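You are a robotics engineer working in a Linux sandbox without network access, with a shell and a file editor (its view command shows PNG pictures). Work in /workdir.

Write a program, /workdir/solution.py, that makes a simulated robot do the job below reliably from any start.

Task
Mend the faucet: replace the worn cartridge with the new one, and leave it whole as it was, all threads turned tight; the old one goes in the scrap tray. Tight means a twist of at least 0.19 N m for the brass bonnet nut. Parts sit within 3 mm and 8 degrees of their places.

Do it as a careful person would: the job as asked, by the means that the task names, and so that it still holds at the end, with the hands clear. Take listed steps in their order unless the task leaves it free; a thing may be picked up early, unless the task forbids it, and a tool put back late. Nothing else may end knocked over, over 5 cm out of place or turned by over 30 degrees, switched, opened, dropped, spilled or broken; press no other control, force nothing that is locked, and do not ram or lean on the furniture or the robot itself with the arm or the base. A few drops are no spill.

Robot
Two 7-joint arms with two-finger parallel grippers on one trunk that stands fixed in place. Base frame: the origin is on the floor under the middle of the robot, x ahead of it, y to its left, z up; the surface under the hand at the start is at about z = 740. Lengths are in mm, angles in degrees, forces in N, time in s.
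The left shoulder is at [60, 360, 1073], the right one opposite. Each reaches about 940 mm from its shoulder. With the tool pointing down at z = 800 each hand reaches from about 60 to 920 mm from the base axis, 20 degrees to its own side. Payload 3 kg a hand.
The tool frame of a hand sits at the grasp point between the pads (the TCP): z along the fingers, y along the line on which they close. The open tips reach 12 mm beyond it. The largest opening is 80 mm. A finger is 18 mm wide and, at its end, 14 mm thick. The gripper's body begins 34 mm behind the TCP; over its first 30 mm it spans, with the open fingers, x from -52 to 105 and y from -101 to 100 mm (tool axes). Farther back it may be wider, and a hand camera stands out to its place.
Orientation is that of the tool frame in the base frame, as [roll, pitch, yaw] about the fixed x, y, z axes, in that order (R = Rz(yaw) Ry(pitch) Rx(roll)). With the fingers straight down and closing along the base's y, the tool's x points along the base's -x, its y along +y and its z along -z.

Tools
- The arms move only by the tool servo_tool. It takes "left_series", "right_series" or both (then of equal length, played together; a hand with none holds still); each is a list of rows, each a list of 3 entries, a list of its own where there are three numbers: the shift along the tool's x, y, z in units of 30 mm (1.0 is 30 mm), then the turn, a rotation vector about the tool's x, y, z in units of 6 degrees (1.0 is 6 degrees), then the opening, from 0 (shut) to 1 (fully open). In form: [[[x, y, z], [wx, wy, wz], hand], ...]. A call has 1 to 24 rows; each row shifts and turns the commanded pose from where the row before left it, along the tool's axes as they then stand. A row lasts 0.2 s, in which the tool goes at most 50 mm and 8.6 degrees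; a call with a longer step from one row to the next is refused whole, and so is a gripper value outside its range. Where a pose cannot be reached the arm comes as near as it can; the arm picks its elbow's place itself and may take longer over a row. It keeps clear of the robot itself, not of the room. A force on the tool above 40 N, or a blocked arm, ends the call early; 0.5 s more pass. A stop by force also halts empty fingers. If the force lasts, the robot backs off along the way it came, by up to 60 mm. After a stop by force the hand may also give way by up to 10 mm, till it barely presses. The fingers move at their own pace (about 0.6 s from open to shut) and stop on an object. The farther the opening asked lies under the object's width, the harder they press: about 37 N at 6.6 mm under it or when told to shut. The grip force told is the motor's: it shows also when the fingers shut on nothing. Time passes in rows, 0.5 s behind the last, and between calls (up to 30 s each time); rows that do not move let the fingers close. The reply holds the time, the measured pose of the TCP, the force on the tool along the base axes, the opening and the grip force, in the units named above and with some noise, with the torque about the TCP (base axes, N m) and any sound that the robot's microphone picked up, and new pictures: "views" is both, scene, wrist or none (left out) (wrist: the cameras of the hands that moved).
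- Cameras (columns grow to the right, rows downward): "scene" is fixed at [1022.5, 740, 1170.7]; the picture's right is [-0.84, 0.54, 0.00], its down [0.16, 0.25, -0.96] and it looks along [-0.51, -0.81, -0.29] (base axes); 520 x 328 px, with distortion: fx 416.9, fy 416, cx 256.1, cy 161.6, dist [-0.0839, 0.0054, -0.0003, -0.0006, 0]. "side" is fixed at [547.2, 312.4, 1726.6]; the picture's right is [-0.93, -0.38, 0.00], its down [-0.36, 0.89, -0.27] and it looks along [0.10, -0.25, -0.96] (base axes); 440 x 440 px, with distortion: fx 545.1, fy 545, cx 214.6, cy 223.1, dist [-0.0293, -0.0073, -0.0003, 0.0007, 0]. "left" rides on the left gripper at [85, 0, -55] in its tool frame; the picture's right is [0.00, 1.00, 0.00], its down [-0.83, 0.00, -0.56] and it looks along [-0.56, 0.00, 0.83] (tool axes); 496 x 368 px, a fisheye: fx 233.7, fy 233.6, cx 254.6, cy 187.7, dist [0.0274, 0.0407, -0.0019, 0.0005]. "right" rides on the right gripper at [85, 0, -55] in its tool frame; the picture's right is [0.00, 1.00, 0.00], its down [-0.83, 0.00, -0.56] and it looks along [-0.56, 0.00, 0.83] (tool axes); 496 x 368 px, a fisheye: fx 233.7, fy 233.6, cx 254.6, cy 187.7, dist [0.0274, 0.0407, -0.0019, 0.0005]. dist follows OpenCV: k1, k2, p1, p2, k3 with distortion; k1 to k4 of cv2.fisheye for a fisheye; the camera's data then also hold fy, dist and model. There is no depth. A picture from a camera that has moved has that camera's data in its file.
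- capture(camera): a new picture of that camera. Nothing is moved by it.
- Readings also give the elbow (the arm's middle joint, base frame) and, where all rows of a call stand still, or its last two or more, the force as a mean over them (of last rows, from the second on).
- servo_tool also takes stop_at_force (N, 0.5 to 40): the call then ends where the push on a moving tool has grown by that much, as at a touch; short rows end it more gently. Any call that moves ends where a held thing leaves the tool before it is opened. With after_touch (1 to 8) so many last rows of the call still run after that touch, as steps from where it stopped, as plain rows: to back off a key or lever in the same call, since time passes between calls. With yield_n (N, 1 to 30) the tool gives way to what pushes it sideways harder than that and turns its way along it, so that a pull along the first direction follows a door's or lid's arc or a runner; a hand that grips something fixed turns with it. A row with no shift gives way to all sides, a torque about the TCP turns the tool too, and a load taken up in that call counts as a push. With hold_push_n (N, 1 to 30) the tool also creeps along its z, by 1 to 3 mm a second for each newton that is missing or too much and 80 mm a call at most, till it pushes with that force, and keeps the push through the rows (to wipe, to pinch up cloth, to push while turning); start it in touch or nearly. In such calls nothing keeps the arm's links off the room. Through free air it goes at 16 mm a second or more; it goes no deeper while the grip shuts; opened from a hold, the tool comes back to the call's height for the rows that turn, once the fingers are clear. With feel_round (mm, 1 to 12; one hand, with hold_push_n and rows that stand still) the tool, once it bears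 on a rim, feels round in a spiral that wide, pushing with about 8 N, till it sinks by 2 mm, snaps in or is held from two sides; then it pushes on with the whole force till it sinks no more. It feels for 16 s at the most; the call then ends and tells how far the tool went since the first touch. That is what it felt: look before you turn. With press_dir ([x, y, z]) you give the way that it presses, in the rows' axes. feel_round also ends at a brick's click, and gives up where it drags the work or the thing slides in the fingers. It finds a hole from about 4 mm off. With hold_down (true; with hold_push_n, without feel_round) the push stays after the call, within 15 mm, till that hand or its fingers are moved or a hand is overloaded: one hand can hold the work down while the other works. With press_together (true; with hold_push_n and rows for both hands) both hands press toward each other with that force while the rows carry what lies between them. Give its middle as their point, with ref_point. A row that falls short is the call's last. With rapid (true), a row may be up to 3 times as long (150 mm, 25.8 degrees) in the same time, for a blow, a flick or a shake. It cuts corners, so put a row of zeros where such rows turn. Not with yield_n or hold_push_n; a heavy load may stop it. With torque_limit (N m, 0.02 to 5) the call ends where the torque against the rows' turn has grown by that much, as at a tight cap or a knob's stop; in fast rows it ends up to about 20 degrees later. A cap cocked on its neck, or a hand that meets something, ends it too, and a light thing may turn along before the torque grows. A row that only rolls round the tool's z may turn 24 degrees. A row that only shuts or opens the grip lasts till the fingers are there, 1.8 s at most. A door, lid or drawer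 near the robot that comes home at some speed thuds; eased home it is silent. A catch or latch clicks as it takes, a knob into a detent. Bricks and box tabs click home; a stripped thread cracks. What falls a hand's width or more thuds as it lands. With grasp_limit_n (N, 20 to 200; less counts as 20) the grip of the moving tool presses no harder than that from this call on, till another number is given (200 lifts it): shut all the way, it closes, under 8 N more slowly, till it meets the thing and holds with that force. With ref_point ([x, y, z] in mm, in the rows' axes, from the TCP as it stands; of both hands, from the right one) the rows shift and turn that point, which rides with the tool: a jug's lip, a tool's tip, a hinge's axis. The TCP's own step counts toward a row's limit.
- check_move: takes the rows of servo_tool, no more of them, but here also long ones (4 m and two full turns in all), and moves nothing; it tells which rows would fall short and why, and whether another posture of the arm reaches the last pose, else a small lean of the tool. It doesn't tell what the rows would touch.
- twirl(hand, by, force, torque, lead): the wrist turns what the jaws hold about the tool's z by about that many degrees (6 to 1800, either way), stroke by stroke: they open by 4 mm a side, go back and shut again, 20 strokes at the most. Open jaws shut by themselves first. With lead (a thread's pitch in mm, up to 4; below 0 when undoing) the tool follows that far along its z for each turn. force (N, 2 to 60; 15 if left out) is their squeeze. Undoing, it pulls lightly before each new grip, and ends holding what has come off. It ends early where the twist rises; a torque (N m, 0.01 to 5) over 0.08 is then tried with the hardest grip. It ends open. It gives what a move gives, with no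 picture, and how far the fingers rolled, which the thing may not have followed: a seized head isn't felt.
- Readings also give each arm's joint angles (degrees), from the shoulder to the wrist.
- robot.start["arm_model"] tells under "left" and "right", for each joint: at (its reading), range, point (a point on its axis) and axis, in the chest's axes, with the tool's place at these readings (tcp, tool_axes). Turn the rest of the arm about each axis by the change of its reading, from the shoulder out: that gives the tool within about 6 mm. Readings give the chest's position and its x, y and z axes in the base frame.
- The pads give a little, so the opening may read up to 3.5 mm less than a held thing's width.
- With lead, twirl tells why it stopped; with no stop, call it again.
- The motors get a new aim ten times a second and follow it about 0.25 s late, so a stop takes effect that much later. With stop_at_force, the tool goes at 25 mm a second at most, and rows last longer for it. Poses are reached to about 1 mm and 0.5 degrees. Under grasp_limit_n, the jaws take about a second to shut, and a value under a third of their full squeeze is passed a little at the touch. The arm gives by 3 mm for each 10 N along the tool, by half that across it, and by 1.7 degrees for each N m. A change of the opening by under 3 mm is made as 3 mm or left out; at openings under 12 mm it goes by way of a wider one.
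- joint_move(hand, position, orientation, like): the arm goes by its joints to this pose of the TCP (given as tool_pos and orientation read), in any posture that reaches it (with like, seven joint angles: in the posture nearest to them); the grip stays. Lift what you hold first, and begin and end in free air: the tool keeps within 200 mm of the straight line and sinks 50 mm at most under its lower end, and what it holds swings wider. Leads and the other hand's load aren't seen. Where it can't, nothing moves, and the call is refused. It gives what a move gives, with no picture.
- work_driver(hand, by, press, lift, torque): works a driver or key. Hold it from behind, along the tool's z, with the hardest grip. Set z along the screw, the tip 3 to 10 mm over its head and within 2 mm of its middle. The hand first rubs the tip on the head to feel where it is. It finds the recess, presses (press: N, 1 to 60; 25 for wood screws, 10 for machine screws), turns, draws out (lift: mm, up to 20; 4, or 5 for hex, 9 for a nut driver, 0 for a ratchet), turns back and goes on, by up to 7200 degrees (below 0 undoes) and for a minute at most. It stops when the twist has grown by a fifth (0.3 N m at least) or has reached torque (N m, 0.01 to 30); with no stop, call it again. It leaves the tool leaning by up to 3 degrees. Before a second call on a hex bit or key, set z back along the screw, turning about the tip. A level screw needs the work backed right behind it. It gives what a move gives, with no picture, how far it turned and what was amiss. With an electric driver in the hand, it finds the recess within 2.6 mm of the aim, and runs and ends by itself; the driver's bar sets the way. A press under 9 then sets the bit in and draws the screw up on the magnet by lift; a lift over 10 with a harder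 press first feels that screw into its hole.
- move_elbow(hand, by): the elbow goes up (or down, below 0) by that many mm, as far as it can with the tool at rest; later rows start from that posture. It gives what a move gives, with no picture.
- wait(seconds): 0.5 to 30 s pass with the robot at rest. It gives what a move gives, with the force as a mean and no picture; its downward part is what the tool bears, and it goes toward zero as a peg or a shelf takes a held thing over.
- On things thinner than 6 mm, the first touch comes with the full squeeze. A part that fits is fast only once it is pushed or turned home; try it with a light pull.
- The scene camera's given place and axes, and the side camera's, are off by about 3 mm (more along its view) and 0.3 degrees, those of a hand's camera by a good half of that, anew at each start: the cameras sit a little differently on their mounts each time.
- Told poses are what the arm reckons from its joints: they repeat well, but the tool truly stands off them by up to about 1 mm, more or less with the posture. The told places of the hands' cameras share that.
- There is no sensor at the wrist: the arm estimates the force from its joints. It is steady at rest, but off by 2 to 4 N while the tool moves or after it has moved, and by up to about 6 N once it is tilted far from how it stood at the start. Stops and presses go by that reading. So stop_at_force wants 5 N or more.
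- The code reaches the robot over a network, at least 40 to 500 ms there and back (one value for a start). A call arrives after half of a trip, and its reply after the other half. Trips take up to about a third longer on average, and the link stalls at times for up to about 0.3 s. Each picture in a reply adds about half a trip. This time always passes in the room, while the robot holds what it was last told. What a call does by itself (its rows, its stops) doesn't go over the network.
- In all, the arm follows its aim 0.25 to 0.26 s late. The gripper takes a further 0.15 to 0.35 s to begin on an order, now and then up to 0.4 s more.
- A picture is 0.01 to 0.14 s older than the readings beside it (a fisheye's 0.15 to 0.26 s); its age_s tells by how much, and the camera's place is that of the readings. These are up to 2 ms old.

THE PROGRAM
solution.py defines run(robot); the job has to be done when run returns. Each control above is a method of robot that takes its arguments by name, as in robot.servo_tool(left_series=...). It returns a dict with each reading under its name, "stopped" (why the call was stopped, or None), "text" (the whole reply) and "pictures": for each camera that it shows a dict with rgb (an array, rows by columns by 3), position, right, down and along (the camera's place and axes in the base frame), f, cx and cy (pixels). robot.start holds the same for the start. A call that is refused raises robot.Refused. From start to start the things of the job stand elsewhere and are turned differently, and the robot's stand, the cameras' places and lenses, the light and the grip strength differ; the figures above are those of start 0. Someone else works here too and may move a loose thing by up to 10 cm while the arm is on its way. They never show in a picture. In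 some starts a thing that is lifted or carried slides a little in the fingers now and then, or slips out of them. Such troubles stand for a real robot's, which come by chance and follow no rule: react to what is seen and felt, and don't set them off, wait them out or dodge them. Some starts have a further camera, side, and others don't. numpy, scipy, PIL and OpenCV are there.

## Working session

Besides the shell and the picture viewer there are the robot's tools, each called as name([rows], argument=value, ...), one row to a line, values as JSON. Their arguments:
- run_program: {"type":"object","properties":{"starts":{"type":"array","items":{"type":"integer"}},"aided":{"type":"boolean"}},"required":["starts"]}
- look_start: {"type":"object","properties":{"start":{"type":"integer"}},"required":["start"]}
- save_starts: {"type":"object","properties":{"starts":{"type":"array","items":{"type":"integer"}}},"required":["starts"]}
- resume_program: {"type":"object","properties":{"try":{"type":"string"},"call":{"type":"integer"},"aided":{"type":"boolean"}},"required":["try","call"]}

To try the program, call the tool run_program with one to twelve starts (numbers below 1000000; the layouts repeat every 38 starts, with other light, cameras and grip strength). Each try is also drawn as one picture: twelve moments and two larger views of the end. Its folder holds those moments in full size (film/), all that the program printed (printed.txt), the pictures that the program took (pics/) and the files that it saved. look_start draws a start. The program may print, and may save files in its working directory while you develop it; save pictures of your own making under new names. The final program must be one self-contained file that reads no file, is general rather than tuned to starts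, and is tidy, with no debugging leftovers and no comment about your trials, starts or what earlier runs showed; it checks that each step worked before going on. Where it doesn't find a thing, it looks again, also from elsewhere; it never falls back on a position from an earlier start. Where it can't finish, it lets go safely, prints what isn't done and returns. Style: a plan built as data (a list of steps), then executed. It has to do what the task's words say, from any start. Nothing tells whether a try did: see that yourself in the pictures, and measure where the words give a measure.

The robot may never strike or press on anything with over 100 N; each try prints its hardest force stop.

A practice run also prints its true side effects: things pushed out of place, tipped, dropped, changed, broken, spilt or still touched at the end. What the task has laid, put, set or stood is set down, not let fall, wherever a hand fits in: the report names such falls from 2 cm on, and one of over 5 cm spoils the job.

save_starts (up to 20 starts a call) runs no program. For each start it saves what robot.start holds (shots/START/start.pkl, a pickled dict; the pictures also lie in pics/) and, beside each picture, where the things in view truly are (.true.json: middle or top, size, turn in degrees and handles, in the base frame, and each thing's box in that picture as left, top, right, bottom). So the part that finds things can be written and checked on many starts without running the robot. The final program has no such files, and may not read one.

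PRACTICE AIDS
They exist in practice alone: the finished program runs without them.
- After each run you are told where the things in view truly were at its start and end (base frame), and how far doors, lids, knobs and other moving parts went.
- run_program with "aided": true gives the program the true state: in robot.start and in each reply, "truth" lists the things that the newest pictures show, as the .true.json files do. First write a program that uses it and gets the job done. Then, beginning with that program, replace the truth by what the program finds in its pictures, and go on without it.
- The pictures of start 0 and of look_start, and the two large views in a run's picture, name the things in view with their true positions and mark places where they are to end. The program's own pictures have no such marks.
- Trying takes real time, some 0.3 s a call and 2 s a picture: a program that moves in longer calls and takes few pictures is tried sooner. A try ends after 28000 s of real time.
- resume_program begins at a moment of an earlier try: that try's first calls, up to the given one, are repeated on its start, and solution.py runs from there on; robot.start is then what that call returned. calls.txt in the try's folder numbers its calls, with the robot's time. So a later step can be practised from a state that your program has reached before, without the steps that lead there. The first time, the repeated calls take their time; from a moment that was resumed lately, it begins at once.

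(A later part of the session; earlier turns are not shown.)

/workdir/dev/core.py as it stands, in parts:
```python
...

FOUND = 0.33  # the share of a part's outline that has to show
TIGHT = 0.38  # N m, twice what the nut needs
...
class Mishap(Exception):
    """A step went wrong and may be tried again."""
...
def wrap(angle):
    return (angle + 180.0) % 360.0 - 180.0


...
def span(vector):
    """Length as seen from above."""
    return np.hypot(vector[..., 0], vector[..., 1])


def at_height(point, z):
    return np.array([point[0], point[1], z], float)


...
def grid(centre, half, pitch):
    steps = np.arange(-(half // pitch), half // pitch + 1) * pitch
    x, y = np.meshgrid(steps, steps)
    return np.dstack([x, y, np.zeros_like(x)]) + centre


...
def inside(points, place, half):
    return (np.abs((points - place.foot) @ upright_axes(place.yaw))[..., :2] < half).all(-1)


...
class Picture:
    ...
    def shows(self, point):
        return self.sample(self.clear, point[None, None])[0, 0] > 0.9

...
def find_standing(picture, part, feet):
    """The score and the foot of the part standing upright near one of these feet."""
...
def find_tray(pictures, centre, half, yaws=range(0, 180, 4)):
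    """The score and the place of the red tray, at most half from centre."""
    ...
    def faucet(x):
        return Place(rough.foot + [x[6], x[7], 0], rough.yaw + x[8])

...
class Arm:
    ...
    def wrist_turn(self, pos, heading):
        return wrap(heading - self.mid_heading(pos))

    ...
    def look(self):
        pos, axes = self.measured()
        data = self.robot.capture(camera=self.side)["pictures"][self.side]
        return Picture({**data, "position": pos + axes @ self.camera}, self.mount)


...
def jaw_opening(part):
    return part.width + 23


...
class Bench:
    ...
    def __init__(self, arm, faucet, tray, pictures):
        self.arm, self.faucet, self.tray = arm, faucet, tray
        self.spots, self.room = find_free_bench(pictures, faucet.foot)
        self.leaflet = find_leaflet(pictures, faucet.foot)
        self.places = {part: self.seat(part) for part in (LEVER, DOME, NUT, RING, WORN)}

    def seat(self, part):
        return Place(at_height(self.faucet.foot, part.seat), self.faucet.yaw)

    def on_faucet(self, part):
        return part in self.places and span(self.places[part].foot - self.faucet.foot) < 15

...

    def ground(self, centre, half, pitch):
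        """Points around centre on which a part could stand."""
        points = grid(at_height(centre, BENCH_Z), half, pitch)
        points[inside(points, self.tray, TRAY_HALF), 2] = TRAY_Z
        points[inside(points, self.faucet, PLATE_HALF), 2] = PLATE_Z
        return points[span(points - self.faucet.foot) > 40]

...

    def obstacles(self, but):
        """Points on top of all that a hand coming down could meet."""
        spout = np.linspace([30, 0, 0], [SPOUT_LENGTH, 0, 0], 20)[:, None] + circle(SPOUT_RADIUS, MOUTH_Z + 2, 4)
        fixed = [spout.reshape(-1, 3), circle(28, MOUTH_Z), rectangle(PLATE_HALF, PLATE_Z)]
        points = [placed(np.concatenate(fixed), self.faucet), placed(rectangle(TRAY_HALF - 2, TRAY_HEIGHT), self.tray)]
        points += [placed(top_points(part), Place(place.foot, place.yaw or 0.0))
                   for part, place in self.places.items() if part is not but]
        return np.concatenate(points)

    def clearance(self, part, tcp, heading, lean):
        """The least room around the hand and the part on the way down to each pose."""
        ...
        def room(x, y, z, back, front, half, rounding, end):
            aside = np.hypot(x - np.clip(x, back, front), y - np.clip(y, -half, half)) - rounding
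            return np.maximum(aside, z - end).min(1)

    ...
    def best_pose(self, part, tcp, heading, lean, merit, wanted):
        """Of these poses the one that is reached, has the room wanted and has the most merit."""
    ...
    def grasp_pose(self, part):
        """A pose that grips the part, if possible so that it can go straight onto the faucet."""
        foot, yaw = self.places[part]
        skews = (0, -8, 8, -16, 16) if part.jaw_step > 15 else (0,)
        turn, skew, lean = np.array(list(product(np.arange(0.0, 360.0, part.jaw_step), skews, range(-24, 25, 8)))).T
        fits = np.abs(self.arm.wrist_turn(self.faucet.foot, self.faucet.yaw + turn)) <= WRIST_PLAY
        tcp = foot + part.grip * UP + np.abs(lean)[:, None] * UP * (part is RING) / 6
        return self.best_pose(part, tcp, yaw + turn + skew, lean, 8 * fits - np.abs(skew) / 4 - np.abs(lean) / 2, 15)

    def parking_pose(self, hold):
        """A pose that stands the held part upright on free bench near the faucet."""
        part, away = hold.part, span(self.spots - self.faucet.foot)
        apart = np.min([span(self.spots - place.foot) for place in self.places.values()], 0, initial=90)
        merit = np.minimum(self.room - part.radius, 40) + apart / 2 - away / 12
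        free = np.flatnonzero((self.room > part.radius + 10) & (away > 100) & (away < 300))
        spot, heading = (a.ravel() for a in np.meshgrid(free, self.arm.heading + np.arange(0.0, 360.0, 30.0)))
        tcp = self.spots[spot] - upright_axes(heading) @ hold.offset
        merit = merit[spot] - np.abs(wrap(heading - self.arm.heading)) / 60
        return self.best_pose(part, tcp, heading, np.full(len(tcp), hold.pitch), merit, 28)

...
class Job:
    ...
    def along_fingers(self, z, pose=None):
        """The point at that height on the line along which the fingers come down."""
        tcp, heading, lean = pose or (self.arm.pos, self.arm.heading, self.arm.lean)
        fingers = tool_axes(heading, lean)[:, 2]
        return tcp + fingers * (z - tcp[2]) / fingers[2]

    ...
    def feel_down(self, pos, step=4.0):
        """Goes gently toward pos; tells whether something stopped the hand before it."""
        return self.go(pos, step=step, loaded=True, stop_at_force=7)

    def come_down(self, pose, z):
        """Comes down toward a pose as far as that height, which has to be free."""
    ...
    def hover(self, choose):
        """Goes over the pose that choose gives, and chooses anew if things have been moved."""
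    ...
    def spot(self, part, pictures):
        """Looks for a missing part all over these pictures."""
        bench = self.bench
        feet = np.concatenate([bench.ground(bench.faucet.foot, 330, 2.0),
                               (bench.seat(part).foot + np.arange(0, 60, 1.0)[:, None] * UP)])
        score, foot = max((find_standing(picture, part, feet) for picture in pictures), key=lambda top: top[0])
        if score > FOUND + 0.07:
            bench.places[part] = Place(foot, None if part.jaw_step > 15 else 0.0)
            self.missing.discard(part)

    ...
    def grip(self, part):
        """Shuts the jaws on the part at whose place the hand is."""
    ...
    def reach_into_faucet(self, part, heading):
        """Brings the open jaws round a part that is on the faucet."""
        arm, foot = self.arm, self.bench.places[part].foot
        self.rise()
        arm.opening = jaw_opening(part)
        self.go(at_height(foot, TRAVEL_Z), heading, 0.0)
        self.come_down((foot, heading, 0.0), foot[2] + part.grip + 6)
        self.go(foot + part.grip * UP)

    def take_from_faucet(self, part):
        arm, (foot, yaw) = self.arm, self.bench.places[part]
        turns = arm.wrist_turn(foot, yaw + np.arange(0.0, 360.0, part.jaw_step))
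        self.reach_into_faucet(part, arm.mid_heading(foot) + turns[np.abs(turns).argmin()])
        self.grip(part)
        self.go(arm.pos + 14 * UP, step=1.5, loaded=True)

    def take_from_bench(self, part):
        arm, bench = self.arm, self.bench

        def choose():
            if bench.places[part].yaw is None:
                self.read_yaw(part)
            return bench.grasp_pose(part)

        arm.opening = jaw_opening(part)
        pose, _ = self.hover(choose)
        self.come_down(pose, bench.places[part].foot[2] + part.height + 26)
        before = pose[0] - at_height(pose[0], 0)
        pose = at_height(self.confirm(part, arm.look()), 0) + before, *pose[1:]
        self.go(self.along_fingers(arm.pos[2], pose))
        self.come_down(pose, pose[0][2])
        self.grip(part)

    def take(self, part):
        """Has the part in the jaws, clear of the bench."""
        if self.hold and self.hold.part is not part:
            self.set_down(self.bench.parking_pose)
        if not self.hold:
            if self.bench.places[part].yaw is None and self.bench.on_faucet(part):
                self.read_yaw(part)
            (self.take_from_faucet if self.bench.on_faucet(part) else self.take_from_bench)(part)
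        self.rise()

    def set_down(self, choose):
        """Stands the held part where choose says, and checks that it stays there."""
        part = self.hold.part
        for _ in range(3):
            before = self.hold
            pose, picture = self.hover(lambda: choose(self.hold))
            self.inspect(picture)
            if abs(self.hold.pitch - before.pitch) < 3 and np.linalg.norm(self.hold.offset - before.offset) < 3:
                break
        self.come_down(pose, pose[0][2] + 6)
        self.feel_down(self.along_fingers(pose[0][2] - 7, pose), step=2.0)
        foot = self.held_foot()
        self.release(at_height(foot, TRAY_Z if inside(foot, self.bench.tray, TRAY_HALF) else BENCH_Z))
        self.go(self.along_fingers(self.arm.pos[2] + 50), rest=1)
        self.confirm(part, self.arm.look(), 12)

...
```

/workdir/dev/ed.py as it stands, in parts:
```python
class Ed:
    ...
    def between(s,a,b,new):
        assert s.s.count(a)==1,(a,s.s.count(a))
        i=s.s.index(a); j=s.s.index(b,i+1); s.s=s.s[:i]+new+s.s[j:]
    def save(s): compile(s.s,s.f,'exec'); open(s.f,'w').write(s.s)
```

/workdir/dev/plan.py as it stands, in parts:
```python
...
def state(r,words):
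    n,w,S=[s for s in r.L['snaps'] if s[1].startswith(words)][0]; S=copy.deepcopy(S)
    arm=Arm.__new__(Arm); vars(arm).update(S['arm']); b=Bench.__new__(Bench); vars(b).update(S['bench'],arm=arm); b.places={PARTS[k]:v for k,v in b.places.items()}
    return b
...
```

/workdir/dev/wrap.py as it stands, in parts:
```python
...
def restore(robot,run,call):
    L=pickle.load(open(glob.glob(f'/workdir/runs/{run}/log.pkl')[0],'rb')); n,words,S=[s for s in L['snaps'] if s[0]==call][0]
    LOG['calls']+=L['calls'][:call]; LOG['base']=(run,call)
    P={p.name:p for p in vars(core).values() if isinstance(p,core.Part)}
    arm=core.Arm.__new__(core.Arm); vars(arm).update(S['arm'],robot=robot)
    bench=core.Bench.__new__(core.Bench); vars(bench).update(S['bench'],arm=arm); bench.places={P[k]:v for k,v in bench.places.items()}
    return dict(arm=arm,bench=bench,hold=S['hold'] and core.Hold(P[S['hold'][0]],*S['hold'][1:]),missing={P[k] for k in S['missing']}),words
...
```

View /workdir/view/a.png

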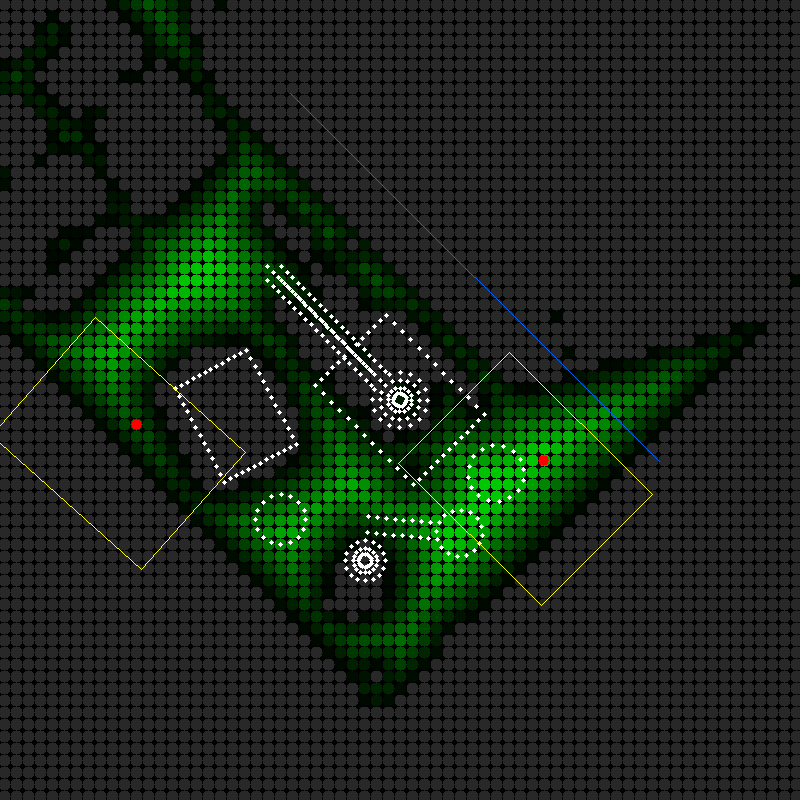

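```bash
cd /workdir; python - <<'E'
from dev.ed import Ed
e=Ed()
e.rep('''        self.places = {part: self.seat(part) for part in (LEVER, DOME, NUT, RING, WORN)}
''','''        self.places = {part: self.seat(part) for part in (LEVER, DOME, NUT, RING, WORN)}
        self.failed = []  # the headings of grasps that came to nothing
''')
e.rep('''        return self.best_pose(part, tcp, yaw + turn + skew, lean, 8 * fits - np.abs(skew) / 4 - np.abs(lean) / 2, 15)
''','''        heading = yaw + turn + skew
        shunned = sum(np.abs(wrap(heading - failed)) < 40 for failed in self.failed)
        return self.best_pose(part, tcp, heading, lean, 8 * fits - 9 * shunned - np.abs(skew) / 4 - np.abs(lean) / 2, 15)
''')
e.rep('''        merit = np.minimum(self.room - part.radius, 40) + apart / 2 - away / 12
        free = np.flatnonzero((self.room > part.radius + 10) & (away > 100) & (away < 300))
''','''        merit = 7 * np.sqrt(np.clip(self.room - part.radius, 0, 40)) + apart / 2 - away / 12
        free = np.flatnonzero((self.room > part.radius + 10) & (away > 100) & (away < 300)
                              & ~inside(self.spots, self.tray, TRAY_HALF))
''')
e.rep('''        self.come_down(pose, bench.places[part].foot[2] + part.height + 26)
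''','''        bench.failed.append(pose[1])
        self.come_down(pose, bench.places[part].foot[2] + part.height + 26)
''')
e.rep('''        self.come_down(pose, pose[0][2])
        self.grip(part)
''','''        self.come_down(pose, pose[0][2])
        self.grip(part)
        bench.failed.clear()
''')
e.rep('''        self.feel_down(self.along_fingers(pose[0][2] - 7, pose), step=2.0)
''','''        if not self.feel_down(self.along_fingers(pose[0][2] - 9, pose), step=2.0):
            self.bench.room[span(self.bench.spots - pose[0]) < 50] = 0
            raise Mishap(f"nothing bears the {part.name} there")
''')
e.save()
w=Ed('dev/wrap.py'); w.rep("bench.places={P[k]:v for k,v in bench.places.items()}","bench.places={P[k]:v for k,v in bench.places.items()}; vars(bench).setdefault('failed',[])"); w.save()
E
```

```text
(no output)
```

resume_program(try="023_start0", call=178, aided=true)

```text
start 0: the program ran to its end; ended at 456 s after 51 calls; force stops 0; side effects: none; picture: runs/025_start0/film.png
truly, at the start (base frame, mm): new cartridge middle [454.0, -26.0, 777.0], turned 97.0 degrees; faucet lever middle [644.0, -35.0, 879.0], turned -135.0 degrees; chrome dome middle [619.0, -60.0, 834.0], turned -135.0 degrees; scrap tray top [601.0, 104.0, 744.0], turned -153.0 degrees; scrap tray middle [601.0, 104.0, 752.0], turned -153.0 degrees; faucet leaflet middle [849.0, -96.0, 873.0], turned -134.0 degrees; blue liner tile middle [745.0, 250.0, 748.0], turned -45.0 degrees; green tile middle [764.0, 320.0, 745.0], turned -135.0 degrees
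truly, at the end (base frame, mm): new cartridge middle [621.0, -61.0, 839.0], turned -135.0 degrees; limit ring middle [558.0, -204.0, 744.0], turned 104.0 degrees; faucet lever middle [496.0, -87.0, 760.0], turned -105.0 degrees; brass bonnet nut middle [499.0, 60.0, 761.0], turned -52.0 degrees; chrome dome middle [546.0, -156.0, 764.0], turned 165.0 degrees; worn cartridge middle [604.0, 104.0, 781.0], turned -100.0 degrees; scrap tray top [601.0, 104.0, 744.0], turned -153.0 degrees; faucet leaflet middle [849.0, -96.0, 873.0], turned -134.0 degrees; scrap tray middle [601.0, 104.0, 752.0], turned -153.0 degrees
[185] While trying to put the ring back: the ring is not where it should be.
[199] While trying to put the ring back: the ring is not where it should be.
[213] While trying to put the ring back: the ring is not where it should be.
[227] While trying to put the ring back: the ring is not where it should be.
[229] Not done: put the ring back; put the nut back; tighten the nut; push the dome back on; push the lever back on; take the hand away.
```

```bash
cd /workdir; grep best_pose runs/025_start0/trace.txt | cut -c1-200; cat > t21.py <<'E'
from dev.plan import *
r=Run('023_start0'); b=state(r,'put the ring'); b.failed=[]
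foot=b.places[RING].foot
for lean in (0,8,16,-8,-16):
    h=np.arange(0,360,15.); tcp=np.tile(foot+RING.grip*UP,(len(h),1)); print(lean,b.clearance(RING,tcp,h,np.full(len(h),lean)).round())
print(b.arm.wrist_turn(foot,h).round())
E
python t21.py
```

```text
[179] best_pose (, ring, arr(168, 3), arr(168,), arr(168,), arr(168,), 15) -> ([ 557.11 -204.13  754.5 ], -45.00, 0.00)
[193] best_pose (, ring, arr(168, 3), arr(168,), arr(168,), arr(168,), 15) -> ([ 557.13 -204.1   754.5 ], -45.00, 0.00)
[207] best_pose (, ring, arr(168, 3), arr(168,), arr(168,), arr(168,), 15) -> ([ 557.45 -203.89  754.5 ], -45.00, 0.00)
[221] best_pose (, ring, arr(168, 3), arr(168,), arr(168,), arr(168,), 15) -> ([ 557.13 -204.2   754.5 ], -45.00, 0.00)
0 [-35. -40. -41. -36. -52. -63. -67. -65. -55. -39. -55. -64. -67. -63. -53. -36. -41. -40. -35. -25. -10.   0. -10. -25.]
8 [-29. -35. -37. -42. -60. -72. -77. -75. -65. -50. -65. -75. -77. -72. -60. -42. -37. -35. -29. -18. -10.  -9.  -8. -17.]
16 [-22. -31. -34. -48. -67. -79. -85. -83. -74. -59. -74. -83. -85. -79. -67. -48. -34. -31. -22. -20. -19. -19. -19. -19.]
-8 [-41. -45. -44. -38. -45. -54. -57. -53. -43. -27. -43. -53. -57. -54. -45. -38. -44. -45. -41. -31. -18.  -1. -18. -31.]
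-16 [-46. -50. -48. -41. -38. -45. -47. -41. -30. -14. -30. -41. -46. -45. -38. -41. -48. -50. -46. -38. -24.  -7. -24. -38.]
[ -62.  -47.  -32.  -17.   -2.   13.   28.   43.   58.   73.   88.  103.  118.  133.  148.  163.  178. -167. -152. -137. -122. -107.  -92.  -77.]
```

```bash
cd /workdir; python - <<'E'
from dev.ed import Ed
e=Ed()
e.between("    def ground(self","    def obstacles(",'''    def ground(self, part, centre, half, pitch):
        """Points around centre on which the part could stand."""
        points = grid(at_height(centre, BENCH_Z), half, pitch)
        points[inside(points, self.tray, TRAY_HALF), 2] = TRAY_Z
        points[inside(points, self.faucet, PLATE_HALF), 2] = PLATE_Z
        others = [self.faucet.foot] + [place.foot for other, place in self.places.items() if other is not part]
        return points[np.all([span(points - foot) > 30 for foot in others], 0)]

    def follow(self, picture):
        """Notes where the loose things in the picture stand; tells whether one has moved."""
        moved = False
        score, tray = find_tray([picture], self.tray.foot, 130)
        if score > max(find_tray([picture], self.tray.foot, 3, [self.tray.yaw])[0] + 0.1, 0.6):
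            moved, self.tray = True, tray
        for part, place in self.places.items():
            if self.on_faucet(part) or not picture.shows(place.foot):
                continue
            score, foot = find_standing(picture, part, grid(place.foot, 6, 1.0))
            if score < FOUND:
                score, foot = find_standing(picture, part, self.ground(part, place.foot, 130, 1.5))
                if score < SURE:
                    continue
            shifted = span(foot - place.foot) > 6
            self.places[part] = Place(foot, None if shifted and part.jaw_step > 15 else place.yaw)
            moved |= shifted
        return moved

''')
e.rep("FOUND = 0.33  # the share of a part's outline that has to show","FOUND, SURE = 0.33, 0.42  # the share of a part's outline that has to show: at its known place, or elsewhere")
e.rep("bench.ground(bench.faucet.foot, 330, 2.0)","bench.ground(part, bench.faucet.foot, 330, 2.0)")
e.rep("if score > FOUND + 0.07:","if score > SURE:")
e.between("        arm.opening = jaw_opening(part)\n        pose, _ = self.hover(choose)","    def take(self",'''        arm.opening = jaw_opening(part)
        for _ in range(4):
            (tcp, heading, lean), _ = self.hover(choose)
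            self.come_down((tcp, heading, lean), bench.places[part].foot[2] + part.height + 26)
            if not bench.follow(arm.look()):
                break
        else:
            raise Mishap("the things on the bench keep moving")
        pose = at_height(bench.places[part].foot, tcp[2]), heading, lean
        bench.failed.append(heading)
        self.go(self.along_fingers(arm.pos[2], pose))
        self.come_down(pose, tcp[2])
        self.grip(part)
        bench.failed.clear()

''')
e.save()
E
```

```text
(no output)
```

resume_program(try="023_start0", call=178, aided=true)

```text
start 0: the program ran to its end; ended at 786 s after 268 calls; force stops 0; side effects: none; picture: runs/026_start0/film.png
truly, at the start (base frame, mm): new cartridge middle [454.0, -26.0, 777.0], turned 97.0 degrees; faucet lever middle [644.0, -35.0, 879.0], turned -135.0 degrees; chrome dome middle [619.0, -60.0, 834.0], turned -135.0 degrees; scrap tray top [601.0, 104.0, 744.0], turned -153.0 degrees; scrap tray middle [601.0, 104.0, 752.0], turned -153.0 degrees; faucet leaflet middle [849.0, -96.0, 873.0], turned -134.0 degrees; blue liner tile middle [745.0, 250.0, 748.0], turned -45.0 degrees; green tile middle [764.0, 320.0, 745.0], turned -135.0 degrees
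truly, at the end (base frame, mm): new cartridge middle [620.0, -61.0, 839.0], turned -135.0 degrees; faucet lever middle [469.0, -74.0, 760.0], turned -100.0 degrees; brass bonnet nut middle [619.0, -60.0, 833.0], turned -144.0 degrees; chrome dome middle [619.0, -60.0, 834.0], turned -131.0 degrees; worn cartridge middle [604.0, 104.0, 781.0], turned -100.0 degrees; scrap tray top [601.0, 104.0, 744.0], turned -153.0 degrees; scrap tray middle [601.0, 104.0, 752.0], turned -153.0 degrees; faucet leaflet middle [849.0, -96.0, 873.0], turned -134.0 degrees
[320] While trying to tighten the nut: the nut slipped out of the jaws.
[400] While trying to push the lever back on: the lever does not stay straight in the jaws.
[412] While trying to push the lever back on: the lever does not stay straight in the jaws.
[424] While trying to push the lever back on: the lever does not stay straight in the jaws.
[436] While trying to push the lever back on: the lever does not stay straight in the jaws.
[446] Not done: push the lever back on; take the hand away.
```

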